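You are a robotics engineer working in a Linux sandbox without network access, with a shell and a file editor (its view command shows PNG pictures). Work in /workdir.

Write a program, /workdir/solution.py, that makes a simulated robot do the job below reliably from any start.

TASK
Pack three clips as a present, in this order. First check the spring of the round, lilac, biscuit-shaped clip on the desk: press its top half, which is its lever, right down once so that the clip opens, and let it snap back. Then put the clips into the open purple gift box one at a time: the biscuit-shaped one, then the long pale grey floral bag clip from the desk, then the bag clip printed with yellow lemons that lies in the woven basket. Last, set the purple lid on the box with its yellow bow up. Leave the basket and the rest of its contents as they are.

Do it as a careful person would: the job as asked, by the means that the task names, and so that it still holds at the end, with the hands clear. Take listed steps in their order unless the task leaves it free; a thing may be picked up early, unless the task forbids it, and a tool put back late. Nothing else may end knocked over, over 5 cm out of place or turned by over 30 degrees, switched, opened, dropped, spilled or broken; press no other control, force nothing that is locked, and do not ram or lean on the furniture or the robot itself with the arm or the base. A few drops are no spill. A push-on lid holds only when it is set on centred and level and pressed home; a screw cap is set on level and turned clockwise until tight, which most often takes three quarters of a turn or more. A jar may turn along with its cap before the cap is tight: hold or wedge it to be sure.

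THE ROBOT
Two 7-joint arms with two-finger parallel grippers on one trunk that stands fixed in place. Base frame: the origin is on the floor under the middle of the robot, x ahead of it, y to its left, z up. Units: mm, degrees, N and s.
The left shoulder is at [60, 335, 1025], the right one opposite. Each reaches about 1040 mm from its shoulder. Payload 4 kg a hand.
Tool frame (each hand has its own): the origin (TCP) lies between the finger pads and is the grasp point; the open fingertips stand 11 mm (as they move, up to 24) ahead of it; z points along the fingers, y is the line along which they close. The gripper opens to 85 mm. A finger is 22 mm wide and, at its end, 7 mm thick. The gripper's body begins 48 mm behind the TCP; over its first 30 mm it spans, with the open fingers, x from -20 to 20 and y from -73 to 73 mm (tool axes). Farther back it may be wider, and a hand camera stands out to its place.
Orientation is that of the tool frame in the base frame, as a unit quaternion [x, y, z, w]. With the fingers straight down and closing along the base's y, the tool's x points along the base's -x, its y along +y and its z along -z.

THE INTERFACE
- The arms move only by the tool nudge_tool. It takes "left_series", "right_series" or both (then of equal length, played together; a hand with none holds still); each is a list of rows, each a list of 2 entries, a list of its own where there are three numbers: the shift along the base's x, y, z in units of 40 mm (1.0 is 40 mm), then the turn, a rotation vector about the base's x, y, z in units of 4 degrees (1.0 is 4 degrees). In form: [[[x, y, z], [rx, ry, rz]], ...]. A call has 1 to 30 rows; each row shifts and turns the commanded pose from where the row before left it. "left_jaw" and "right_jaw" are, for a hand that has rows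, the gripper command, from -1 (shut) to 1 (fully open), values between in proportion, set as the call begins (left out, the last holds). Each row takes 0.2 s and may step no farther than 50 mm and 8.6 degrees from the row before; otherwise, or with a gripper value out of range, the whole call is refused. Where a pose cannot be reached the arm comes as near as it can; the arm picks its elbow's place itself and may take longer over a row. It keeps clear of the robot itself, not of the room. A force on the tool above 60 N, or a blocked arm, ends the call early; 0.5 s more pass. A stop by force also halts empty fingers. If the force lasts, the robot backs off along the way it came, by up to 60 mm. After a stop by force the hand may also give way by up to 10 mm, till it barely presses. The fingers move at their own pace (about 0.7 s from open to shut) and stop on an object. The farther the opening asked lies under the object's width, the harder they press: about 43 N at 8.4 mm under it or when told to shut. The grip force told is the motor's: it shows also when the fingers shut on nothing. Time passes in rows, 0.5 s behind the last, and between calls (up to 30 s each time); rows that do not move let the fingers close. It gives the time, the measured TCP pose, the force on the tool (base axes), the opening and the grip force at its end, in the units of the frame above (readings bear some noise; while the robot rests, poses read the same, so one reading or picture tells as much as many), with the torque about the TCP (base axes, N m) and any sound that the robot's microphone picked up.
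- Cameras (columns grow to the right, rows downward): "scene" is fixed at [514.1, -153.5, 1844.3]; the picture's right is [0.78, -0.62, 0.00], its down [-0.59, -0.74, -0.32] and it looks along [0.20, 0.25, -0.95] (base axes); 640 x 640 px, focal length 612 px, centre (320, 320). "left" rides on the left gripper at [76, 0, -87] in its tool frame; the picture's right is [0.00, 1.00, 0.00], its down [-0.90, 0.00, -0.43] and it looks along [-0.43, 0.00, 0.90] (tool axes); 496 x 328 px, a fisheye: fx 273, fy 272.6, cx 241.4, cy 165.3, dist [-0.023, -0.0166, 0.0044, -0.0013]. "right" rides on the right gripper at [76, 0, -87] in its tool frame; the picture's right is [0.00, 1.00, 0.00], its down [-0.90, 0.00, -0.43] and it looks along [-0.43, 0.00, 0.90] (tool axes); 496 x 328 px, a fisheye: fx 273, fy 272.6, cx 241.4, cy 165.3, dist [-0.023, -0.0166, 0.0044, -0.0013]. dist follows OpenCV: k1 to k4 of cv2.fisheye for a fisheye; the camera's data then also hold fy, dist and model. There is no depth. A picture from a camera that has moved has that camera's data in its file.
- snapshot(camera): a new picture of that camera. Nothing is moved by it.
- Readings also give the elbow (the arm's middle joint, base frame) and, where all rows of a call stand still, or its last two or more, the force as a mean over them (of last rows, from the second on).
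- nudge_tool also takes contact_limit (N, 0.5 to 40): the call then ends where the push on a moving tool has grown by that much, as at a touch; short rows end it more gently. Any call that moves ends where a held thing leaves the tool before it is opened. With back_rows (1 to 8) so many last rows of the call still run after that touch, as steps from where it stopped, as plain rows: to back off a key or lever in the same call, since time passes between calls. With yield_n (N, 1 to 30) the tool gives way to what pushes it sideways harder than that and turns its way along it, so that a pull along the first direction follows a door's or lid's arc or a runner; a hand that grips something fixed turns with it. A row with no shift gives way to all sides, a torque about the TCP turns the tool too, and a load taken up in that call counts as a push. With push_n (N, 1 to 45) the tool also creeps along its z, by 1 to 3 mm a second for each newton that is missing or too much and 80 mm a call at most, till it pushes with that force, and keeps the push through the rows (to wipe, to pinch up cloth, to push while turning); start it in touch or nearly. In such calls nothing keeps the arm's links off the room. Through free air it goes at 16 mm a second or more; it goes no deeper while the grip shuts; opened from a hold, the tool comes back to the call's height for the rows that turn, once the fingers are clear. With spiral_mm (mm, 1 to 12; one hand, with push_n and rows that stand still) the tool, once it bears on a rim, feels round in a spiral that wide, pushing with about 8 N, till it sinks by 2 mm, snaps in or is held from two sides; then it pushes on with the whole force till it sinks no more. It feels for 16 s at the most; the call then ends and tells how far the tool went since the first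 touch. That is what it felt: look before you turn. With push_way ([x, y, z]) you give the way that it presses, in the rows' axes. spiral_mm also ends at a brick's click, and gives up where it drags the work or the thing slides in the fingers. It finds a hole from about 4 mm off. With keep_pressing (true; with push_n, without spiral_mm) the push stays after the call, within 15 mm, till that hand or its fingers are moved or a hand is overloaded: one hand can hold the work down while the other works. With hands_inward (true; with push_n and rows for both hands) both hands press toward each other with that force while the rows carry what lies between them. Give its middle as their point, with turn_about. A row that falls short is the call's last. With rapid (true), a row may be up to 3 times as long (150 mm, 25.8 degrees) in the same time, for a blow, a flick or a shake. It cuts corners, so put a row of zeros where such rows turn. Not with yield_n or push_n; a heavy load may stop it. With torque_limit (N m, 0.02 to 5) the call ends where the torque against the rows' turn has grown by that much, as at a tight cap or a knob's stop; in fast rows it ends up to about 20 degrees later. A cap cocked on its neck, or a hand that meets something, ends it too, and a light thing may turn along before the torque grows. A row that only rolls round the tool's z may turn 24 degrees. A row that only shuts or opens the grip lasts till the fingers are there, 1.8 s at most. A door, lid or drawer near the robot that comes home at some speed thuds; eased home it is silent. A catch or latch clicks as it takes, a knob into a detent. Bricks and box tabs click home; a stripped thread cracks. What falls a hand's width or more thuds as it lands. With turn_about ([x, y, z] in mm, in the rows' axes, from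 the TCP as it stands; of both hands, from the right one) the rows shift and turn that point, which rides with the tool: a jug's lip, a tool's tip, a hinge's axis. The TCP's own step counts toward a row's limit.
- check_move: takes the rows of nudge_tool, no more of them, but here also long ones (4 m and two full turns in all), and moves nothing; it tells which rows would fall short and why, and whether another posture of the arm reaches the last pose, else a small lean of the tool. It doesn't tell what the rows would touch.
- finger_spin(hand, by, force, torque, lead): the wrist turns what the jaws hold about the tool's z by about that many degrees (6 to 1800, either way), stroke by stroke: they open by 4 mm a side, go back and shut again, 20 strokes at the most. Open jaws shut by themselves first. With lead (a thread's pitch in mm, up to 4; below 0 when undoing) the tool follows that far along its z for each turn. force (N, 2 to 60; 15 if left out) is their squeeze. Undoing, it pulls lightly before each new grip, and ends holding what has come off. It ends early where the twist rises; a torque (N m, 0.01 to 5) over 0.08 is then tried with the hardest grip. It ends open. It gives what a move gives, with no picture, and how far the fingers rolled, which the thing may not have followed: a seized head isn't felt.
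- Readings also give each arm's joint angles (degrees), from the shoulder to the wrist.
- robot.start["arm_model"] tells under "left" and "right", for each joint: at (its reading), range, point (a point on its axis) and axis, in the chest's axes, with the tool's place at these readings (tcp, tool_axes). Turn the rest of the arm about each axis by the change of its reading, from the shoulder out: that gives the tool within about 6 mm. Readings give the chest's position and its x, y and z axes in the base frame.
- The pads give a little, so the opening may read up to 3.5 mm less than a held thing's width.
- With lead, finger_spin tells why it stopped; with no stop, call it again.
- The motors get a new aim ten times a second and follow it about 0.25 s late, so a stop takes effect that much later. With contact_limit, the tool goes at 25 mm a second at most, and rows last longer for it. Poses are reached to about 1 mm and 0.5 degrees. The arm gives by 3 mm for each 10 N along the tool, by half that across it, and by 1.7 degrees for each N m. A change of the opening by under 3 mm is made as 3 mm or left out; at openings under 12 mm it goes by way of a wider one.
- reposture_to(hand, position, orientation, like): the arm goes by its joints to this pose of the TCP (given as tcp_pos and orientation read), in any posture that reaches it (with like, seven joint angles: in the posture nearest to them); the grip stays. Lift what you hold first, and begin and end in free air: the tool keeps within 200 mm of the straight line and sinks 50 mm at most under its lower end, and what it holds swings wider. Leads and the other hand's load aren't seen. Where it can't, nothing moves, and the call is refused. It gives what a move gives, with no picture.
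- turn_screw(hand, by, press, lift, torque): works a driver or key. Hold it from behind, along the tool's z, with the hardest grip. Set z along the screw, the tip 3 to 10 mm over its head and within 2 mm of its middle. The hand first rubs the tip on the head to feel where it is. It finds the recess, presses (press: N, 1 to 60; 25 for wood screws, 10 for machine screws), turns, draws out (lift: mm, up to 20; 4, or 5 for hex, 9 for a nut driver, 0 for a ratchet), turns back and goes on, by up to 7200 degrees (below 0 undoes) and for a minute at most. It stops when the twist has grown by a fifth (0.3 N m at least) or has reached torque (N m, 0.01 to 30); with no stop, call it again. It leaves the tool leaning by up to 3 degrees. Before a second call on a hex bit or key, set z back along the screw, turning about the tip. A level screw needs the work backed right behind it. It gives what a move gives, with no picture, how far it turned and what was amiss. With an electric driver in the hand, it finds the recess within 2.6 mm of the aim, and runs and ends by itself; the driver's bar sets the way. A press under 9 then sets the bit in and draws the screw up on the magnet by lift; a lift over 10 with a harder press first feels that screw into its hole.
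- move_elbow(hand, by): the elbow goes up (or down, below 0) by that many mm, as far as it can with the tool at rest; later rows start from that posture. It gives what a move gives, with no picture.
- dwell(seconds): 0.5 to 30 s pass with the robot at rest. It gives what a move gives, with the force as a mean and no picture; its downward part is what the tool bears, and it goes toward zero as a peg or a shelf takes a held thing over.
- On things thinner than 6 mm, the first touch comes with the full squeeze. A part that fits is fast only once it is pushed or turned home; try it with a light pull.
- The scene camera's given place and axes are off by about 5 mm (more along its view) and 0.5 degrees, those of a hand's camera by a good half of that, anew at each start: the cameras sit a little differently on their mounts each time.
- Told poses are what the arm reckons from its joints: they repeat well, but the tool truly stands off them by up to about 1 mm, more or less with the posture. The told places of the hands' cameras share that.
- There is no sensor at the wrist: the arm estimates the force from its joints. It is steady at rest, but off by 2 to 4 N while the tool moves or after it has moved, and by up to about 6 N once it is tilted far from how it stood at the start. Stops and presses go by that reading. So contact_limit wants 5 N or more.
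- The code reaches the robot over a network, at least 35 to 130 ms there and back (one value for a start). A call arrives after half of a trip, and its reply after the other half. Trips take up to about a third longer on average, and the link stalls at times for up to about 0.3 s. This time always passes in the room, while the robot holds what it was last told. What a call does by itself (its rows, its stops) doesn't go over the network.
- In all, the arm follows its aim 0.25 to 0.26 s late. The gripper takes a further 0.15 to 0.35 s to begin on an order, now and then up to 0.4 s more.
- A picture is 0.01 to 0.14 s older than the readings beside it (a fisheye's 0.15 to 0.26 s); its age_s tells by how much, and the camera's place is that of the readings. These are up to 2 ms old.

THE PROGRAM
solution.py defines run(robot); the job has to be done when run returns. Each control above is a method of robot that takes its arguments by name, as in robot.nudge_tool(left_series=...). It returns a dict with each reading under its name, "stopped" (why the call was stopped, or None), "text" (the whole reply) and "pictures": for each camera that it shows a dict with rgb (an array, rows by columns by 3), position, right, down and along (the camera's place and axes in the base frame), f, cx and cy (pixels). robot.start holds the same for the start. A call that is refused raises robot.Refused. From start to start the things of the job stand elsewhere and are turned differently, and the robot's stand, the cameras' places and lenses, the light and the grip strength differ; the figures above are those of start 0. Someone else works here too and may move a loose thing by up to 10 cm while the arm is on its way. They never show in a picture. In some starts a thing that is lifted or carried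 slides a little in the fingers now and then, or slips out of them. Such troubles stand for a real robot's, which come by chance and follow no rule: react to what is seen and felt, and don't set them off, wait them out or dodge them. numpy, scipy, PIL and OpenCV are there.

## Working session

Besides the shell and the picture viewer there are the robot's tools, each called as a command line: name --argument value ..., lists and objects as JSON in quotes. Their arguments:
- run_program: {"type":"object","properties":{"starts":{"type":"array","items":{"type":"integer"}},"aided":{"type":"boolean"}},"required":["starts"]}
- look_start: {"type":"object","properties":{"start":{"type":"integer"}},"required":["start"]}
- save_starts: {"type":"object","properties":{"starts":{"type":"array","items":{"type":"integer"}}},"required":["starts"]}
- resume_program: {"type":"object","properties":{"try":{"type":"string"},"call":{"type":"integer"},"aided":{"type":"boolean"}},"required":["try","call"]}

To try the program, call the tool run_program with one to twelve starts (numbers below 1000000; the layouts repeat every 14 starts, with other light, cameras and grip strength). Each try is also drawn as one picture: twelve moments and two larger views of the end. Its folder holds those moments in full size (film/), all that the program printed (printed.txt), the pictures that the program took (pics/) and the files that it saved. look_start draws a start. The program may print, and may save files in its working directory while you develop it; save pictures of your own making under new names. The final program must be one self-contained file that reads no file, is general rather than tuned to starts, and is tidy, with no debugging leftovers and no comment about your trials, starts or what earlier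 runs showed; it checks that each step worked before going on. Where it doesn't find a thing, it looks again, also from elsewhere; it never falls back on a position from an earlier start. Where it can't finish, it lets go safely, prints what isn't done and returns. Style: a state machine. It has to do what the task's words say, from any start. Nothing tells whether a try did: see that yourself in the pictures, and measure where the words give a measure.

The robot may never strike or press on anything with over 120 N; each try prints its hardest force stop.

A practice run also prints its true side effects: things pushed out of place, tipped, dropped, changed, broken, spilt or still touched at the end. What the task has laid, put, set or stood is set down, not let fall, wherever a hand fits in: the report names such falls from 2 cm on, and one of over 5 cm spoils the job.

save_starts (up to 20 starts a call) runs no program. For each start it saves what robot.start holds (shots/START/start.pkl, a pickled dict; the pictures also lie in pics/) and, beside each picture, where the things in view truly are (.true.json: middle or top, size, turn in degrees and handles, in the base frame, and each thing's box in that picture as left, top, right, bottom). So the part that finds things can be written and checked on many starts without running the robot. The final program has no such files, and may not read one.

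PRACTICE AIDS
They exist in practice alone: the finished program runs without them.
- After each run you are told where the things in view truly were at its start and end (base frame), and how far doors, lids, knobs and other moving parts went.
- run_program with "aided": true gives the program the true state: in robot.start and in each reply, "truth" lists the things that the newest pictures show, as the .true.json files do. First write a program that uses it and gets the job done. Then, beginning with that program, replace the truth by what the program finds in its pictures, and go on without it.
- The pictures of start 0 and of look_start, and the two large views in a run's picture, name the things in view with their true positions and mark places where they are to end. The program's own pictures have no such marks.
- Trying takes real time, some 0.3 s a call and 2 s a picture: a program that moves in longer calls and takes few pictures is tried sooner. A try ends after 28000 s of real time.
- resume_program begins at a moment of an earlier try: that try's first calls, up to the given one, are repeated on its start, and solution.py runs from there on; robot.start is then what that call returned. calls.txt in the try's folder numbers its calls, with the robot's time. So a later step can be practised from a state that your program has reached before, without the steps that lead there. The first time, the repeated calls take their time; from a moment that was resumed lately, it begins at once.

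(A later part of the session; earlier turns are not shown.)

```bash
cd /workdir; ls; wc -c src/*; cat src/a_head.py src/b_geom.py src/c_plan.py
```

```text
aid_job.py
aid_table.py
cam.py
data.py
devlib.py
e1.py
e2.py
e3.py
e4.py
mk.sh
mont.py
pics
runs
shots
show_truth.py
solution.py
src
start0
t_area.py
t_basket.py
t_bundle.py
t_cap.py
t_cap2.py
t_col.py
t_hand.py
t_held.py
t_in.py
t_mean.py
t_plan.py
t_rim.py
t_scene.py
t_tail.py
tmp
truthlib.py
vlib.py
 1978 src/a_head.py
 8264 src/b_geom.py
10011 src/c_plan.py
 6523 src/d_arms.py
13275 src/e_vision.py
40051 total
"""Pack three clips as a present.

A state machine presses the biscuit clip's lever once, lays the three clips in the gift box and
sets the lid on. The scene camera finds things roughly; the hand cameras, calibrated on the way,
measure them before every grasp, in the hand, and after every step.

Units are mm, degrees and N; places are in the base frame unless a name says otherwise.
"""
import itertools
import math
from dataclasses import dataclass, replace

import cv2
import numpy as np
from scipy.spatial.transform import Rotation

# The room and the things of the job.
DESK_Z = 760.0
DESK_AREA = ((380.0, 1080.0), (-720.0, 620.0))
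TRAVEL_Z, CLEAR_Z = DESK_Z + 155, DESK_Z + 115
BOX_HALF, BOX_INNER, BOX_HEIGHT, BOX_FLOOR = 65.0, 63.0, 96.5, 4.0
LID_HALF, LID_HEIGHT, RIBBON_HALF = 69.0, 30.0, 9.0
BOW_TOP, BOW_SKEW, KNOT_WIDTH = 52.0, 5.0, 17.0
BISCUIT_RADIUS, BISCUIT_PIVOT, LEVER_TILT = 20.5, 7.0, 8.0
BASKET_RADIUS, BASKET_RIM, BASKET_FLOOR = 208.0, 72.0, 9.0
# Half of a bag clip's outline, as (along, across) from the jaw end to the ring end.
CLIP_SIDE = np.array([(-37.5, 0), (-37.2, 7), (-36, 11.5), (-33, 13.3), (-27, 13.5), (-18, 13),
                      (-9, 12.7), (-1, 13.6), (7, 15.5), (14, 16.8), (21, 17), (27, 15.4),
                      (32, 12), (35.7, 7), (37.5, 0)])
BISCUIT, GREY, LEMON = 'biscuit clip', 'grey floral clip', 'lemon clip'
BOX, LID, BASKET = 'gift box', 'lid', 'basket'
CLIPS = (BISCUIT, GREY, LEMON)

# The robot.
HANDS = ('left', 'right')
SHOULDER = {'left': np.array([60.0, 335, 1025]), 'right': np.array([60.0, -335, 1025])}
UPPER_ARM, FOREARM, HAND_LENGTH, WRIST_REACH = 420.8, 314.4, 309.5, 728.0
PARKED_JOINTS = [-14.0, 8.0, 0.0, 102.0, 0.0, 71.0, 14.0]
FULL_GAP, FINGER_THICK, FINGER_HALF = 85.0, 7.5, 11.0
CAMERA_AT = np.array([76.0, 0.0, -87.0])
CAMERA_AXES = np.array([[0, -0.9026, -0.4305], [1, 0, 0], [0, -0.4305, 0.9026]])
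ROW_MM, ROW_DEGREES, ROWS_PER_CALL, TOUCH = 45.0, 8.0, 30, 8.0
UP = np.array([0.0, 0.0, 1.0])


# ---------------------------------------------------------------- geometry

def turn(vector):
    """Rotation matrices of rotation vectors given in degrees."""
    vector = np.asarray(vector, float)
    matrices = Rotation.from_rotvec(vector.reshape(-1, 3), degrees=True).as_matrix()
    return matrices.reshape(vector.shape + (3,))


def turn_z(angle):
    return turn(np.multiply.outer(angle, UP))


def rotation_vector(matrix):
    return Rotation.from_matrix(matrix).as_rotvec(degrees=True)


def wrap(angle, period=360.0):
    return (angle + period / 2) % period - period / 2


def bearing(vector):
    return np.degrees(np.arctan2(vector[..., 1], vector[..., 0]))


def direction(angle):
    angle = np.radians(angle)
    return np.stack([np.cos(angle), np.sin(angle), 0 * angle], -1)


def grid(*axes):
    """Every combination of the axes' values, as one flat array for each axis."""
    return [a.ravel() for a in np.meshgrid(*[np.asarray(a, float) for a in axes], indexing='ij')]


@dataclass(frozen=True, eq=False)
class Pose:
    """A frame: its origin and its axes, as columns. Both may be stacks."""
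    at: np.ndarray
    axes: np.ndarray

    @staticmethod
    def flat(x, y, z, yaw):
        return Pose(np.array([x, y, z], float), turn_z(float(yaw)))

    @property
    def yaw(self):
        return float(bearing(self.axes[:, 0]))

    @property
    def tilt(self):
        return math.degrees(math.acos(min(1.0, self.axes[2, 2])))

    def __matmul__(self, other):
        return Pose(self.at + (self.axes @ other.at[..., None])[..., 0], self.axes @ other.axes)

    def __getitem__(self, index):
        return Pose(self.at[index], self.axes[index])

    def inverse(self):
        back = np.swapaxes(self.axes, -1, -2)
        return Pose(-(back @ self.at[..., None])[..., 0], back)

    def apply(self, points):
        return np.asarray(points, float) @ np.swapaxes(self.axes, -1, -2) + self.at[..., None, :]

    def local(self, points):
        return (np.asarray(points, float) - self.at) @ self.axes

    def shifted(self, by):
        return Pose(self.at + by, self.axes)

    def at_height(self, z):
        return self.shifted(UP * (z - self.at[2]))

    def nudged(self, step):
        """Moved by step[:3] and turned by step[3:], both along its own axes."""
        return self @ Pose(np.asarray(step[:3], float), turn(step[3:]))

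    def distance(self, other):
        return float(np.linalg.norm((self.at - other.at)[:2]))


def tool_axes(heading, pitch=0.0, roll=0.0):
    """Fingers down with the camera on the side of `heading`; pitch swings the tips that way."""
    heading, pitch, roll = np.broadcast_arrays(heading, pitch, roll)
    return (turn_z(heading) @ turn(np.multiply.outer(roll, [1, 0, 0]))
            @ turn(np.multiply.outer(pitch, [0, -1, 0])) @ np.diag([1.0, -1.0, -1.0]))


def split_lean(axes):
    """A tool orientation as its heading and the rotation vector that leans it off the vertical."""
    axis = np.cross(-UP, axes[..., 2])
    size = np.linalg.norm(axis, axis=-1, keepdims=True)
    lean = axis / (size + 1e-12) * np.degrees(np.arctan2(size, -axes[..., 2, 2:]))
    return bearing((turn(-lean) @ axes)[..., 0]), lean


def wrist_offset(hand, tool):
    return tool.at - HAND_LENGTH * tool.axes[..., 2] - SHOULDER[hand]


def in_reach(hand, tool):
    """Whether the arm, elbow up, takes these poses clear of its limits and of a straight wrist."""
    wrist = wrist_offset(hand, tool)
    span = np.linalg.norm(wrist, axis=-1, keepdims=True)
    out = wrist / span
    up = UP - out[..., 2:] * out
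    up /= np.linalg.norm(up, axis=-1, keepdims=True)
    along = (UPPER_ARM ** 2 + span ** 2 - FOREARM ** 2) / (2 * span)
    elbow = along * out + np.sqrt(np.maximum(UPPER_ARM ** 2 - along ** 2, 0)) * up
    forearm = ((wrist - elbow)[..., None, :] @ tool.axes)[..., 0, :] / FOREARM
    bend = np.degrees(np.arccos(np.clip(forearm[..., 2], -1, 1)))
    outward = (tool.axes[..., 2] * np.cross(np.cross(UP, out), wrist - elbow)).sum(-1) > 0
    swing = wrap(split_lean(tool.axes)[0] - bearing(wrist))
    return ((span[..., 0] <= WRIST_REACH) & (span[..., 0] > 330) & outward & (bend > 24)
            & (bend < 108) & (np.abs(bearing(forearm)) < 150) & (np.abs(swing) < 150))


def lean_into_reach(hand, tool):
    """The same pose, leaned outward as far as the arm's length demands."""
    axis = np.cross(direction(bearing(tool.at - SHOULDER[hand])), UP)
    leaned = Pose(tool.at, turn(np.outer(np.arange(0, 60, 0.25), axis)) @ tool.axes)
    span = np.linalg.norm(wrist_offset(hand, leaned), axis=-1)
    return Pose(tool.at, leaned.axes[np.argmin(np.maximum(span, WRIST_REACH + 0.5))])


def fingertip(gap):
    """How far the fingertips stand ahead of the TCP at an opening."""
    return math.sqrt(57.5 ** 2 - (37 - (FULL_GAP - gap) / 2) ** 2) - 33


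def gripper_hull(gap):
    """Points on the outside of the hand, in the tool frame; the first eight are the tips."""
    half, tip = gap / 2, fingertip(gap)
    outer = half + FINGER_THICK
    knuckle = np.array([14, half + 30, tip - 46])
    crank = np.array([14, 63 + gap * 0.1, -66 - gap * 0.3])
    quarter = [(FINGER_HALF, half, tip), (FINGER_HALF, outer, tip), (FINGER_HALF, outer, tip - 16),
               (FINGER_HALF, outer + 3, tip - 32), (14, half + 23, tip - 39),
               (20, half + 13, tip - 42), *np.linspace(knuckle, crank, 6), (20, 40, -60),
               (20, 40, -85)]
    points = [(a * x, b * y, z) for x, y, z in quarter for a in (1, -1) for b in (1, -1)]
    for side in (1, -1):
        points += [(x, 17 * side, z) for x, z in ((-55, -85), (-55, -103), (-55, -121))]
        points += [(x, 14 * side, z) for x, z in ((66, -94), (88, -84), (101, -107))]
        points += [(x, 46 * side, -141) for x in (45, 83)]
    for z, radius in ((-105, 39), (-130, 40), (-160, 42), (-200, 44)):
        points += list(radius * direction(np.arange(0, 360, 45.0)) + z * UP)
    return np.array(points, float)


def clip_half_width(along):
    return np.interp(along, CLIP_SIDE[:, 0], CLIP_SIDE[:, 1], left=-99, right=-99)


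def clip_top(name, along):
    """Height of a lying clip's back; the lever rises toward the clip's +x."""
    return 11.5 + 0.14 * along if name == BISCUIT else 13.0 + 0.2 * along


def clip_underside(name):
    if name == BISCUIT:
        return np.vstack([BISCUIT_RADIUS * direction(np.arange(0, 360, 30.0)), np.zeros(3)])
    side = CLIP_SIDE[[2, 5, 7, 9, 11, 13]]
    flat = np.vstack([side, side * [1, -1], side[[0, 1, 2, 5]] * [1, 0]])
    return np.c_[flat, np.zeros(len(flat))]


def height_over(name, pose, points, margin):
    """Height of a lying clip's back under the points, or -inf where they pass beside it."""
    local = pose.local(points)
    if name == BISCUIT:
        over = np.hypot(local[..., 0], local[..., 1]) < BISCUIT_RADIUS + margin
    else:
        along = local[..., 0] * 37 / (37.5 + margin)
        over = np.abs(local[..., 1]) < clip_half_width(along) + margin
    return np.where(over, pose.at[2] + clip_top(name, local[..., 0]), -np.inf)


def above_and_beside(beside, above):
    """Distance to an upright obstacle from the distances to its side and to its top."""
    return np.where((beside > 0) & (above > 0), np.hypot(beside, above), np.maximum(beside, above))


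def clearance(points, name, pose):
    """Distance from the points to a thing that stands on the desk; below 0 inside it."""
    local = pose.local(points)
    x, y, z = local[..., 0], local[..., 1], local[..., 2]
    if name == BASKET:
        wall = np.abs(np.hypot(x, y) - (BASKET_RADIUS - 13)) - 13
        return above_and_beside(wall, z - BASKET_RIM)
    if name == BISCUIT:
        return above_and_beside(np.hypot(x, y) - BISCUIT_RADIUS, z - 15)
    half_x, half_y, top = {BOX: (BOX_HALF, BOX_HALF, BOX_HEIGHT),
                           LID: (LID_HALF, LID_HALF, BOW_TOP)}.get(name, (37.5, 17, 21))
    return above_and_beside(above_and_beside(np.abs(x) - half_x, np.abs(y) - half_y), z - top)


def least_clearance(points, things):
    """For each set of points, the least distance to any of the things."""
    room = np.full(points.shape[:-2], 99.0)
    for name, pose in things.items():
        room = np.minimum(room, clearance(points, name, pose).min(-1))
    return room


# ---------------------------------------------------------------- planning

# A pitched hand reaches toward the box's corners, which leaves room for the next clip.
BEST_PITCH = {BISCUIT: 30, GREY: 22, LEMON: 15, LID: 0}


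@dataclass
class Grasp:
    hand: str
    tool: Pose      # where the fingers close
    width: float    # of the thing between the pads
    gap: float      # opening on the way down
    held: Pose      # the thing in the tool frame, once the pads have squared it up
    cost: float


@dataclass
class Placement:
    tool: Pose
    cost: float


def rest_on(tips, axes, floor):
    """TCP heights at which the lowest of the tips is at the floor's height."""
    return floor - (tips @ np.swapaxes(axes, -1, -2))[..., 2].min(-1)


def grasp_styles(name):
    """Ways to take a thing: (place along it, hand's heading to it, twist, width, gap, cost)."""
    if name == LID:
        return [(0, heading + BOW_SKEW, 0, KNOT_WIDTH, 44, 0) for heading in (0, 180)]
    if name == BISCUIT:
        return [(0, heading + off, 0, 40, 54, abs(off) * 0.06)
                for heading in (0, 180) for off in range(-60, 61, 15)]
    spots = [(19, twist, 34, 0) for twist in (-22, -11, 0, 11, 22)]
    spots += [(along, twist, width, cost) for twist in (-11, 0, 11)
              for along, width, cost in ((6, 33, 1), (-10, 28, 3), (-24, 27, 7))]
    across = [(along, heading, twist, width, width + 10 + abs(twist) * 0.15, cost + abs(twist) * 0.2)
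              for along, twist, width, cost in spots for heading in (0, 180)]
    return across + [(0, heading, 0, 75, FULL_GAP, 30) for heading in (90, -90)]


def plan_grasps(name, pose, others, hands=HANDS):
    """Reachable grasps of a thing that keep the hand off the others, the best first."""
    pitch, roll = grid(np.arange(-30, 41, 5), np.arange(-24, 25, 2))
    floor = pose.at[2] + (LID_HEIGHT + 2.5 if name == LID else 1.8)
    grasps = []
    for along, heading, twist, width, gap, style_cost in grasp_styles(name):
        axes = tool_axes(pose.yaw + heading + twist, pitch, roll)
        tips = gripper_hull(width)[:8]
        height = rest_on(tips, axes, floor)
        bite = fingertip(width) - (9 if name == LID else 4)
        at = pose.apply([along, 0, 0])[0] - bite * axes[..., 2]
        at[:, 2] = height
        tool = Pose(at, axes)
        higher_tip = tool.apply(tips)[:, :4, 2].reshape(-1, 2, 2).min(1).max(1) - pose.at[2]
        top = BOW_TOP - 4 if name == LID else clip_top(name, -30 if width > 70 else along)
        overlap = top - higher_tip
        room = least_clearance(tool.apply(gripper_hull(gap + 1)), others)
        cost = (style_cost + np.abs(roll) * 0.8 + np.abs(pitch - BEST_PITCH[name]) * 0.1
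                + np.maximum(7 - overlap, 0) * 2 + np.maximum(14 - room, 0) ** 2 * 0.15)
        for hand in hands:
            usable = in_reach(hand, tool) & (room > 3) & (overlap > 2.5)
            for value in np.unique(pitch[usable]):
                best = np.argmin(np.where(usable & (pitch == value), cost, np.inf))
                # The pads square a clip up, but hardly by its round end.
                yields = twist - (np.clip(twist, -13, 13) if along > 10 else 0)
                gripped = pose.nudged([along, 0, 0, 0, 0, yields]).nudged([-along, 0, 0, 0, 0, 0])
                held = tool[best].inverse() @ gripped
                grasps.append(Grasp(hand, tool[best], width, gap, held, float(cost[best])))
    return sorted(grasps, key=lambda grasp: grasp.cost)


def levelled(held):
    """Tool axes at which a held thing lies level with its x along the base's."""
    return held.axes.T


def plan_stowing(name, hand, held, width, box, packed):
    """The pose inside the box from which a clip drops least and lies most to one side."""
    hull = gripper_hull(min(width + 7, FULL_GAP))
    tips = gripper_hull(width)[:8]
    underside = held.apply(clip_underside(name))
    square = -split_lean(levelled(held))[0] + box.yaw + 45
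    quarter, off, tip, cant = grid([0, 90, 180, 270], [-8, 0, 8], [-14, -7, 0, 7, 14], [-8, 0, 8])
    heading = direction(box.yaw + 45 + quarter + off)
    sideways = np.cross(UP, heading)
    axes = (turn(cant[:, None] * heading - tip[:, None] * sideways)
            @ turn_z(square + quarter + off) @ levelled(held))
    forward, aside = grid(np.arange(-12, 13, 4), np.arange(-9, 10, 3))
    floor, rim = box.at[2] + BOX_FLOOR, box.at[2] + BOX_HEIGHT
    best = None
    for index, orientation in enumerate(axes):
        low = np.vstack([underside, tips, hull[:8]]) @ orientation.T
        height = floor + 1.5 - low[:, 2].min()
        at_rim = orientation[:, 2] * (rim - height) / orientation[2, 2]
        at = box.at - at_rim + np.outer(forward, heading[index]) + np.outer(aside, sideways[index])
        at[:, 2] = height
        points = at[:, None] + low
        under = np.full(points.shape[:2], floor)
        for other, pose in packed.items():
            under = np.maximum(under, height_over(other, pose, points, 3.0) + 1)
        at[:, 2] += (under + 1.5 - points[..., 2]).max(1)
        tool = Pose(at, np.broadcast_to(orientation, (len(at), 3, 3)))
        local = box.local(tool.apply(np.vstack([hull, underside])))
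        inside = BOX_INNER - np.abs(local[..., :2]).max(-1)
        room = above_and_beside(inside, local[..., 2] - BOX_HEIGHT).min(1)
        middle = (tool @ held).at
        stacked = (under[:, :len(underside)] > floor).mean(1)
        central = np.maximum(1 - np.linalg.norm(local[:, len(hull):, :2], axis=-1) / 60, 0)
        in_the_way = central @ clip_top(name, clip_underside(name)[:, 0]) / len(underside)
        cost = ((middle[:, 2] - floor) * 0.6 + np.maximum(middle[:, 2] - floor - 14, 0) * 2
                + stacked * 20 + np.maximum(9 - room, 0) ** 2 * 0.5
                + in_the_way * (2.5 if len(packed) < 2 else 0))
        cost[~in_reach(hand, tool) | (room < 3)] = np.inf
        choice = np.argmin(cost)
        if cost[choice] < (best.cost if best else np.inf):
            best = Placement(tool[choice], float(cost[choice]))
    return best


def plan_capping(hand, held, box):
    """The tool pose that seats a held lid on the box."""
    seated = box.at + UP * (BOX_HEIGHT + 2 - LID_HEIGHT)
    best = None
    for quarter in (0, 90, 180, 270):
        tool = Pose(seated, turn_z(box.yaw + quarter)) @ held.inverse()
        if in_reach(hand, tool) and in_reach(hand, tool.shifted(UP * (LID_HEIGHT + 8))):
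            heading, lean = split_lean(tool.axes)
            swing = abs(wrap(heading - bearing(tool.at - SHOULDER[hand])))
            cost = swing * 0.02 + np.linalg.norm(lean) * 0.3
            if best is None or cost < best.cost:
                best = Placement(tool, float(cost))
    return best


def plan_transfer(name, pose, others, box, packed):
    """The grasp that serves both picking a thing up and putting it in or on the box."""
    grasps = plan_grasps(name, pose, others)
    best, best_cost, tried = None, np.inf, set()
    for grasp in grasps:
        kind = (grasp.hand, *np.round(grasp.held.axes[2] * 8))
        if name != LID and (kind in tried or len(tried) >= 14):
            continue
        tried.add(kind)
        if name == LID:
            placement = plan_capping(grasp.hand, grasp.held, box)
        else:
            placement = plan_stowing(name, grasp.hand, grasp.held, grasp.width, box, packed)
        if placement and grasp.cost + placement.cost < best_cost:
            best, best_cost = grasp, grasp.cost + placement.cost
    return best or (grasps[0] if grasps else None)


def plan_press(pose, others):
    """Hand and tool pose at which shut fingertips lie on the biscuit's lever when it is down."""
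    heading, off, pitch, roll = grid([90, -90, 0, 180], [-20, 0, 20], np.arange(-20, 21, 4),
                                     np.arange(-20, 21, 4))
    axes = tool_axes(pose.yaw + heading + off, pitch, roll)
    tips = gripper_hull(0)[:8]
    reach_in = np.abs((tips - fingertip(0) * UP) @ np.swapaxes(axes, 1, 2) @ pose.axes[:, 0]).max(1)
    at = pose.at + np.outer(10.5 + reach_in, pose.axes[:, 0]) - fingertip(0) * axes[..., 2]
    at[:, 2] = pose.at[2] + 9.5 + fingertip(0) * -axes[:, 2, 2]
    tool = Pose(at, axes)
    room = least_clearance(tool.apply(gripper_hull(0)), others)
    outward_lean = np.degrees(axes[..., 2] @ pose.axes[:, 0])
    cost = (np.hypot(pitch, roll) * 0.5 + np.maximum(outward_lean, 0) * 0.3 + np.abs(off) * 0.1
            + (heading % 180 == 0) * 3 + np.maximum(16 - room, 0) ** 2 * 0.15)
    costs = np.array([np.where(in_reach(hand, tool) & (room > 3), cost, np.inf) for hand in HANDS])
    hand, best = np.unravel_index(np.argmin(costs), costs.shape)
    return (HANDS[hand], tool[best]) if np.isfinite(costs.min()) else None


def plan_view(hand, now, eye, target, wanted_swing=None):
    """A tool pose, clear above all things, that puts the camera near `eye` facing `target`."""
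    heading, pitch, roll, rise = grid(np.arange(0, 360, 15), np.arange(-30, 46, 7.5),
                                      np.arange(-30, 31, 10), [0, 25, 50])
    axes = tool_axes(heading, pitch, roll)
    eyes = eye + np.outer(rise, UP)
    tool = Pose(eyes - axes @ CAMERA_AT, axes)
    sight = ((target - eyes)[:, None] @ axes @ CAMERA_AXES)[:, 0]
    across = np.degrees(np.arctan2(sight[:, 0], sight[:, 2]))
    down = np.degrees(np.arctan2(sight[:, 1], sight[:, 2]))
    lowest = tool.at[:, 2] + (axes[:, 2] @ gripper_hull(FULL_GAP).T).min(1)
    radial = bearing(tool.at - SHOULDER[hand])
    swing = wrap(heading - radial)
    cost = np.abs(across) * 0.6 + np.abs(down + 8) + rise * 0.4
    if wanted_swing is None:
        cost += np.abs(swing - wrap(split_lean(now.axes)[0] - radial)) * 0.06
    else:
        cost += np.abs(swing - wanted_swing) * 0.5
    usable = (in_reach(hand, tool) & (lowest > CLEAR_Z) & (np.abs(across) < 30)
              & (down > -24) & (down < 12))
    best = np.argmin(np.where(usable, cost, np.inf))
    return Placement(tool[best], float(cost[best])) if usable[best] else None
```

```bash
cd /workdir; cat src/d_arms.py src/e_vision.py
```

```text
# ---------------------------------------------------------------- motion

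class Setback(Exception):
    """A step did not go as planned, and may be tried again."""


class Arms:
    """Moves the two hands along paths that stay in reach, and keeps their latest readings."""

    def __init__(self, robot):
        self.robot = robot
        self.reading = robot.start

    def pose(self, hand):
        axes = Rotation.from_quat(self.reading[hand + '_orientation']).as_matrix()
        return Pose(np.array(self.reading[hand + '_tcp_pos'], float), axes)

    def gap(self, hand):
        return float(self.reading[hand + '_finger_gap'])

    def squeeze(self, hand):
        return float(self.reading[hand + '_grasp_force'])

    def upward_force(self, hand):
        return float(self.reading[hand + '_contact_force'][2])

    def path(self, hand, goals):
        """Poses a row apart through the goals; the wrist never turns through its limit."""
        start = self.pose(hand)
        joint = self.reading[hand + '_joint angles'][6] * (-1 if hand == 'left' else 1)

        def coordinates(pose, near):
            heading, lean = split_lean(pose.axes)
            radial = bearing(pose.at - SHOULDER[hand])
            return np.r_[pose.at, lean, radial + near + wrap(heading - radial - near)]

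        poses, here = [start], coordinates(start, joint)
        for goal in goals:
            there = coordinates(goal, 0)
            count = math.ceil(max(np.linalg.norm((there - here)[:3]) / ROW_MM,
                                  np.linalg.norm((there - here)[3:]) / ROW_DEGREES, 1))
            for point in np.linspace(here, there, count + 1)[1:]:
                axes = turn(point[3:6]) @ tool_axes(point[6])
                poses.append(lean_into_reach(hand, Pose(point[:3], axes)))
            here = there
        return poses

    @staticmethod
    def rows(poses):
        rows = []
        for before, after in zip(poses, poses[1:]):
            shift, swing = after.at - before.at, rotation_vector(after.axes @ before.axes.T)
            count = math.ceil(max(np.linalg.norm(shift) / 49, np.linalg.norm(swing) / 8.5, 1))
            rows += [[(shift / count / 40).tolist(), (swing / count / 4).tolist()]] * count
        return rows

    def send(self, series, gaps=None, rest=1, **options):
        """Plays rows for one or both hands; gives the reason if the robot ended them early."""
        still = [[0.0] * 3, [0.0] * 3]
        length = max(map(len, series.values())) + rest
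        series = {hand: rows + [still] * (length - len(rows)) for hand, rows in series.items()}
        for hand, gap in (gaps or {}).items():
            options[hand + '_jaw'] = float(np.clip(2 * gap / FULL_GAP - 1, -1, 1))
        for first in range(0, length, ROWS_PER_CALL):
            part = {hand + '_series': rows[first:first + ROWS_PER_CALL]
                    for hand, rows in series.items()}
            self.reading = self.robot.nudge_tool(**part, **options)
            if self.reading['stopped']:
                return str(self.reading['stopped'])
        return None

    def move(self, hand, *goals, gap=None):
        """Goes through free air."""
        poses = self.path(hand, goals)
        stop = self.send({hand: self.rows(poses)}, None if gap is None else {hand: gap})
        if stop:
            raise Setback(f'the {hand} hand was stopped: {stop}')
        if np.linalg.norm(self.pose(hand).at - poses[-1].at) > 3:
            self.send({hand: self.rows([self.pose(hand), poses[-1]])})
        if np.linalg.norm(self.pose(hand).at - poses[-1].at) > 8:
            raise Setback(f'the {hand} hand fell short')

    def waypoints(self, hand, goal, height):
        """Straight up, across above all things, and straight down to the goal."""
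        start = self.pose(hand)
        points = [start.at_height(height)] if start.at[2] < height - 3 else []
        if goal.at[2] < height - 3:
            points.append(goal.at_height(height))
        return points + [goal]

    def travel(self, hand, goal, gap=None, height=TRAVEL_Z):
        self.move(hand, *self.waypoints(hand, goal, height), gap=gap)

    def rise(self, hand, height=TRAVEL_Z):
        if self.pose(hand).at[2] < height - 3:
            self.move(hand, self.pose(hand).at_height(height))

    def feel_to(self, hand, goal, limit=TOUCH):
        """Goes slowly until the goal or a touch; gives the height that is left."""
        stop = self.send({hand: self.rows(self.path(hand, [goal]))}, contact_limit=limit)
        left = float(self.pose(hand).at[2] - goal.at[2])
        return left, stop

    def shift(self, hand, by, rest=1, **options):
        """Moves the aim by a vector, also while the hand bears on something."""
        start = self.pose(hand)
        return self.send({hand: self.rows([start, start.shifted(by)])}, rest=rest, **options)

    def settle(self, hand, goal, tolerance=0.8, tries=4):
        """Trims the pose in free air until it is read at the goal."""
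        for _ in range(tries):
            now = self.pose(hand)
            off = np.linalg.norm(rotation_vector(goal.axes @ now.axes.T))
            if np.linalg.norm(now.at - goal.at) < tolerance and off < tolerance * 0.6:
                return
            self.send({hand: self.rows([now, goal])})

    def set_gap(self, hand, gap):
        self.send({hand: []}, {hand: gap}, rest=6)

    def park(self, *hands):
        """Takes empty hands out of each other's way and out of the scene camera's view."""
        series = {}
        for hand in hands:
            place = Pose(SHOULDER[hand] * [0, 1.25, 0] + [400, 0, 1030], tool_axes(0.0))
            if np.linalg.norm(self.pose(hand).at - place.at) > 20:
                series[hand] = self.rows(self.path(hand, self.waypoints(hand, place, TRAVEL_Z)))
        if series and self.send(series):
            raise Setback('a hand was stopped on the way back')

        for hand in hands:
            self.straighten(hand)

    def straighten(self, hand):
        """Gives a parked arm its usual posture, far from the ends of its joints."""
        if np.abs(np.subtract(self.reading[hand + '_joint angles'], PARKED_JOINTS)).max() > 45:
            try:
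                self.reading = self.robot.reposture_to(
                    hand=hand, position=self.reading[hand + '_tcp_pos'],
                    orientation=self.reading[hand + '_orientation'], like=PARKED_JOINTS)
            except self.robot.Refused as refusal:
                print(f'The {hand} arm keeps its posture: {refusal}')


# ---------------------------------------------------------------- vision

# Cues weigh the relative steps of red, green and blue across an edge, inside against outside.
LIGHT = np.array([1.0, 1.0, 1.0]) / 3
PURPLE = np.array([0.3, -1.0, 0.7])
COOL = np.array([-1.0, 0.55, 0.45])
YELLOW = np.array([0.5, 0.5, -1.0])
DARK_LEVEL = 10.0


@dataclass(eq=False)
class Edge:
    """A line on a thing, in the thing's frame, with the colour step that shows it."""
    points: np.ndarray
    normals: np.ndarray
    cue: np.ndarray
    facing: int = 0     # seen only while its side faces the camera (1) or is turned away (-1)
    glare: float = 0    # how much a step to a brighter inside counts in place of the cue


def polyline(corners, step, cue, height, facing=0, glare=0):
    """An edge through corners that run anticlockwise round the inside."""
    corners = np.asarray(corners, float)
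    along = np.r_[0, np.cumsum(np.linalg.norm(np.diff(corners, axis=0), axis=1))]
    marks = np.linspace(0, along[-1], round(along[-1] / step) + 1)
    ends = np.c_[np.interp(marks, along, corners[:, 0]), np.interp(marks, along, corners[:, 1])]
    middles, runs = (ends[1:] + ends[:-1]) / 2, np.diff(ends, axis=0)
    points = np.c_[middles, height(middles[:, 0]) if callable(height) else [height] * len(runs)]
    return Edge(points, direction(bearing(runs) - 90), cue, facing, glare)


def lines(segments, *style):
    parts = [polyline(segment, *style) for segment in segments]
    return replace(parts[0], points=np.vstack([part.points for part in parts]),
                   normals=np.vstack([part.normals for part in parts]))


def square(half, corner):
    side = np.array([(half, corner - half, 0), (half, half - corner, 0)])
    return [(side @ turn_z(angle).T)[:, :2] for angle in (0, 90, 180, 270)]


def circle(radius):
    return radius * direction(np.arange(0, 361, 5.0))[:, :2]


def mirrored(half):
    """A closed outline from its half on the +y side, given from -x to +x."""
    return np.vstack([half[::-1], half[1:] * [1, -1]])


def bag_clip(outline_cue, hole_cue):
    hole = np.array([(8, 0), (10.5, 3), (16, 5.4), (21, 6.5), (25, 5), (27.3, 2.5), (28, 0)])
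    return [polyline(mirrored(CLIP_SIDE), 3, outline_cue, lambda x: clip_top(GREY, x) - 2),
            polyline(mirrored(hole), 3, hole_cue, lambda x: clip_top(GREY, x) - 3)]


RIBBON = [[(side * RIBBON_HALF, side * near), (side * RIBBON_HALF, side * far)]
          for side in (1, -1) for near, far in ((-63, -16), (16, 63))]
LEMON_SPOTS = [(-32.5, -1), (-29, -4), (-29, 8.5), (-22.5, -11), (-19, 11.5), (-14.5, 4),
               (-14.5, -5), (-8, 0), (-5.5, 10), (-4, -2.5), (2, -10.5), (4, 13), (8.5, -14),
               (22, -14), (29, -12), (35.5, 1.5)]
EDGES = {
    BOX: [lines(square(64.1, 3), 4, 1.5 * LIGHT - 4 * PURPLE, BOX_HEIGHT)],
    LID: [lines(square(68.5, 8), 4, 3 * PURPLE, LID_HEIGHT - 1, -1, 2),
          lines(RIBBON, 4, -2.5 * PURPLE, LID_HEIGHT),
          lines(square(LID_HALF, 8), 4, 3 * PURPLE, 0.5, 1)],
    BISCUIT: [polyline(circle(21.2), 2.5, 2.5 * LIGHT + 4 * PURPLE,
                       lambda x: clip_top(BISCUIT, x) - 1)],
    GREY: bag_clip(3 * LIGHT + 4 * COOL, -3 * LIGHT),
    LEMON: bag_clip(8 * COOL, -3 * LIGHT) + [lines([circle(2.4) + spot for spot in LEMON_SPOTS], 2.5,
                                                   3 * YELLOW, lambda x: clip_top(LEMON, x) - 1)],
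    BASKET: [polyline(circle(BASKET_RADIUS), 12, -6 * COOL + LIGHT, BASKET_RIM - 12)],
}
SYMMETRY = {BOX: 90, LID: 180}
MAP_CELL = {BOX: 3.0, LID: 3.0, BASKET: 6.0, BISCUIT: 1.5, GREY: 1.5, LEMON: 1.5}
MOUNT_ERROR = (2.0, 2.0, 3.5, 0.2, 0.2, 0.25)


class Mount:
    """What is known about how far a camera sits off its told place."""

    def __init__(self):
        self.offset = np.zeros(6)
        self.information = np.diag(1 / np.square(MOUNT_ERROR))


class View:
    """A picture with its camera."""

    def __init__(self, picture, mount):
        axes = np.column_stack([picture['right'], picture['down'], picture['along']])
        self.told = Pose(np.array(picture['position'], float), Rotation.from_matrix(axes).as_matrix())
        self.mount = mount
        self.focal = np.array([picture['f'], picture.get('fy', picture['f'])], float)
        self.centre = np.array([picture['cx'], picture['cy']], float)
        self.lens = picture['dist'] if picture.get('model') == 'fisheye' else None
        self.rgb = cv2.GaussianBlur(picture['rgb'].astype(np.float32), (0, 0), 0.6) + DARK_LEVEL
        self.free = np.zeros(self.rgb.shape[:2], np.uint8)
        self.free[3:-3, 3:-3] = 1

    @property
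    def camera(self):
        return self.told.nudged(self.mount.offset)

    def project(self, points, camera=None):
        local = (camera or self.camera).local(points)
        if self.lens is None:
            return self.centre + self.focal * local[..., :2] / np.maximum(local[..., 2:], 1)
        radius = np.linalg.norm(local[..., :2], axis=-1, keepdims=True) + 1e-9
        angle = np.minimum(np.arctan2(radius, local[..., 2:]), 1.4)
        bent = angle * np.polyval([*self.lens[::-1], 1], angle ** 2)
        return self.centre + self.focal * local[..., :2] * bent / radius

    def sample(self, image, pixels):
        flat = pixels.reshape(len(pixels), -1, 2).astype(np.float32)
        values = cv2.remap(image, flat[..., 0], flat[..., 1], cv2.INTER_LINEAR,
                           borderMode=cv2.BORDER_CONSTANT if image is self.free
                           else cv2.BORDER_REPLICATE)
        return values.reshape(pixels.shape[:-1] + image.shape[2:])

    def hide(self, points, margin=4):
        """Leaves out what lies behind the hull of the points."""
        hull = cv2.convexHull(np.round(self.project(points)).astype(np.int32))
        cv2.fillConvexPoly(self.free, hull, 0)
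        cv2.polylines(self.free, [hull], True, 0, 2 * margin)

    def hide_fingers(self, tool, gap):
        half, tip = gap / 2, fingertip(gap)
        pad = [(FINGER_HALF, y, z) for y in (half, half + FINGER_THICK) for z in (tip, tip - 38)]
        back = [(7, half + FINGER_THICK + 7, tip - 20), (7, half + 25, tip - 40), (7, half, tip - 40)]
        link = [(19, half - 3, tip - 40), (19, half + 22, tip - 38), (19, 8, -82), (19, 40, -82)]
        crank = [(14, half + 10, tip - 38), (14, half + 30, tip - 42),
                 (14, 66 + gap * 0.1, -62 - gap * 0.3), (14, 40, -90)]
        for part in (pad, pad[2:] + back, link, crank):
            for side in (1, -1):
                corners = np.array(part, float) * [1, side, 1]
                self.hide(tool.apply(np.vstack([corners, corners * [-1, 1, 1]])))


@dataclass(eq=False)
class Sighting:
    pose: Pose
    score: float    # how clearly the edges show, up to 1
    seen: float     # the share of the edges that was in view


def trace(view, camera, edges, pose, reach):
    """Finds each visible edge point in the picture, within `reach` pixels along its normal."""
    points = pose.apply(np.vstack([edge.points for edge in edges]))
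    normals = np.vstack([edge.normals for edge in edges]) @ pose.axes.T
    counts = [len(edge.points) for edge in edges]
    cues = np.repeat([edge.cue for edge in edges], counts, axis=0)
    facing, glare = np.repeat([(edge.facing, edge.glare) for edge in edges], counts, axis=0).T
    toward = camera.at - points
    turned = (toward * normals).sum(1) / np.linalg.norm(toward, axis=1)
    shown = (facing == 0) | (facing * turned > 0.02)
    pixels = view.project(points, camera)
    slopes = np.stack([view.project(points + step, camera) - pixels for step in np.eye(3)], -1)
    tangent = np.einsum('nij,nj->ni', slopes, np.cross(pose.axes[:, 2], normals))
    tangent /= np.linalg.norm(tangent, axis=1, keepdims=True) + 1e-9
    across = tangent[:, ::-1] * [1, -1]
    across *= np.sign(np.einsum('ni,nij,nj->n', across, slopes, normals))[:, None]
    offsets = np.arange(-reach - 2, reach + 2.1, 0.5)
    spots = pixels[:, None] + offsets[:, None] * across[:, None]
    profile = sum(view.sample(view.rgb, spots + side * tangent[:, None]) for side in (-1, 0, 1))
    steps = (profile[:, :-6] - profile[:, 6:]) / profile.mean(1, keepdims=True)
    response = np.maximum(np.einsum('ntc,nc->nt', steps, cues), steps @ LIGHT * glare[:, None])
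    response *= view.sample(view.free, spots[:, 3:-3])
    offsets, index = offsets[3:-3], np.arange(len(points))
    peak = 1 + np.argmax((response * (1 - 0.4 * (offsets / reach) ** 2))[:, 1:-1], axis=1)
    before, top, after = (response[index, peak + k] for k in (-1, 0, 1))
    fraction = np.clip((after - before) / np.maximum(2 * top - before - after, 1e-6) / 2, -1, 1)
    usable = shown & (view.sample(view.free, pixels[:, None])[:, 0] > 0)
    strength = np.tanh(np.maximum(top, 0))
    gradient = np.einsum('ni,nij->nj', across, slopes)
    found = (points, gradient, offsets[peak] + fraction / 2, strength)
    return [values[usable] for values in found], usable.sum() / max(shown.sum(), 1)


def leverage(frame, points, gradient):
    """How the edge points move in the picture as a frame is nudged."""
    torque = np.cross(points - frame.at, gradient) * math.pi / 180
    return np.hstack([gradient @ frame.axes, torque @ frame.axes])


# How far a pose may leave its first guess: x, y and z, then the turns about them.
LYING = (30, 30, 0.3, 0.1, 0.1, 30)
ARM_ERROR = (0.5, 0.5, 0.5, 0.08, 0.08, 0.08)


def fit(name, pose, views, freedom=LYING, reaches=(9, 6, 4, 3, 2, 2), calibrate=False):
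    """Moves a thing's edges onto those in the views, and with `calibrate` the camera too."""
    mount = views[0].mount
    spread = np.r_[freedom, [1e-3] * 6, ARM_ERROR * len(views)]
    prior = np.diag(1 / spread ** 2)
    if calibrate:
        prior[6:12, 6:12] = mount.information
    state = np.zeros((2 + len(views), 6))
    for reach in reaches:
        moved = pose.nudged(state[0])
        matrix, pull = prior.copy(), -prior @ state.ravel()
        evidence, shares = [], []
        for index, view in enumerate(views):
            camera = view.camera.nudged(state[1] + state[2 + index])
            (points, gradient, miss, strength), share = trace(view, camera, EDGES[name], moved, reach)
            rows = np.zeros((len(points),) + state.shape)
            rows[:, 0] = leverage(moved, points, gradient)
            rows[:, 1] = rows[:, 2 + index] = -leverage(camera, points, gradient)
            rows = rows.reshape(len(points), state.size)
            weight = strength ** 2 / (1 + (miss / (0.4 * reach)) ** 2)
            matrix += rows.T @ (rows * weight[:, None])
            pull += rows.T @ (weight * miss)
            evidence += list(strength * np.exp(-(miss / 1.5) ** 2 / 2))
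            shares.append(share)
        state += np.linalg.solve(matrix, pull).reshape(state.shape)
    sighting = Sighting(pose.nudged(state[0]), float(np.mean(evidence or [0])), max(shares))
    if calibrate and sighting.score > 0.5:
        mount.offset = mount.offset + state[1]
        mount.information = np.linalg.inv(np.linalg.inv(matrix)[6:12, 6:12])
    return sighting


def edge_map(view, edge, xs, ys, floor):
    """An edge's cue as a field of saturating gradients, seen from straight above."""
    plane = np.stack(np.broadcast_arrays(xs, ys[:, None], floor + edge.points[:, 2].mean()), -1)
    pixels = view.project(plane)
    rgb = cv2.GaussianBlur(view.sample(view.rgb, pixels), (0, 0), 1.0)
    level = cv2.GaussianBlur(rgb, (0, 0), 2.0)
    field = np.stack([(np.gradient(rgb, axis=axis) / level) @ (-3 * edge.cue) for axis in (1, 0)], -1)
    size = np.linalg.norm(field, axis=-1, keepdims=True)
    return (field * view.sample(view.free, pixels)[..., None] / (size + 0.5)).astype(np.float32)


def search(name, view, area, floor=DESK_Z, count=5):
    """The level poses within an area at which a thing's edges match best."""
    cell, edges = MAP_CELL[name], [edge for edge in EDGES[name] if edge.facing <= 0]
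    radius = max(np.linalg.norm(edge.points[:, :2], axis=1).max() for edge in edges)
    rim = math.ceil(radius / cell) + 1
    xs, ys = (np.arange(low - rim * cell, high + (rim + 1) * cell, cell) for low, high in area)
    field = np.dstack([edge_map(view, edge, xs, ys, floor) for edge in edges])
    yaws = [0] if name in (BISCUIT, BASKET) else np.arange(0, SYMMETRY.get(name, 360), 360 / rim / 2)
    best = np.full((len(ys) - 2 * rim, len(xs) - 2 * rim), -1, np.float32)
    best_yaw = np.zeros_like(best)
    for yaw in yaws:
        axes, kernel = turn_z(float(yaw)), np.zeros((2 * rim + 1,) * 2 + (len(edges), 2), np.float32)
        for index, edge in enumerate(edges):
            x, y, _ = np.round(edge.points @ axes.T / cell).astype(int).T + rim
            np.add.at(kernel, (y, x, index), (edge.normals @ axes.T)[:, :2])
        kernel = kernel.reshape(2 * rim + 1, 2 * rim + 1, -1) / sum(len(e.points) for e in edges)
        match = cv2.matchTemplate(field, kernel, cv2.TM_CCORR)
        best_yaw[match > best] = yaw
        best = np.maximum(best, match)
    found = []
    for _ in range(count):
        _, score, _, (x, y) = cv2.minMaxLoc(best)
        if score < 0.1:
            break
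        found.append(Sighting(Pose.flat(xs[x + rim], ys[y + rim], floor, best_yaw[y, x]), score, 1))
        cv2.circle(best, (x, y), rim // 2, -1, -1)
    return found
```

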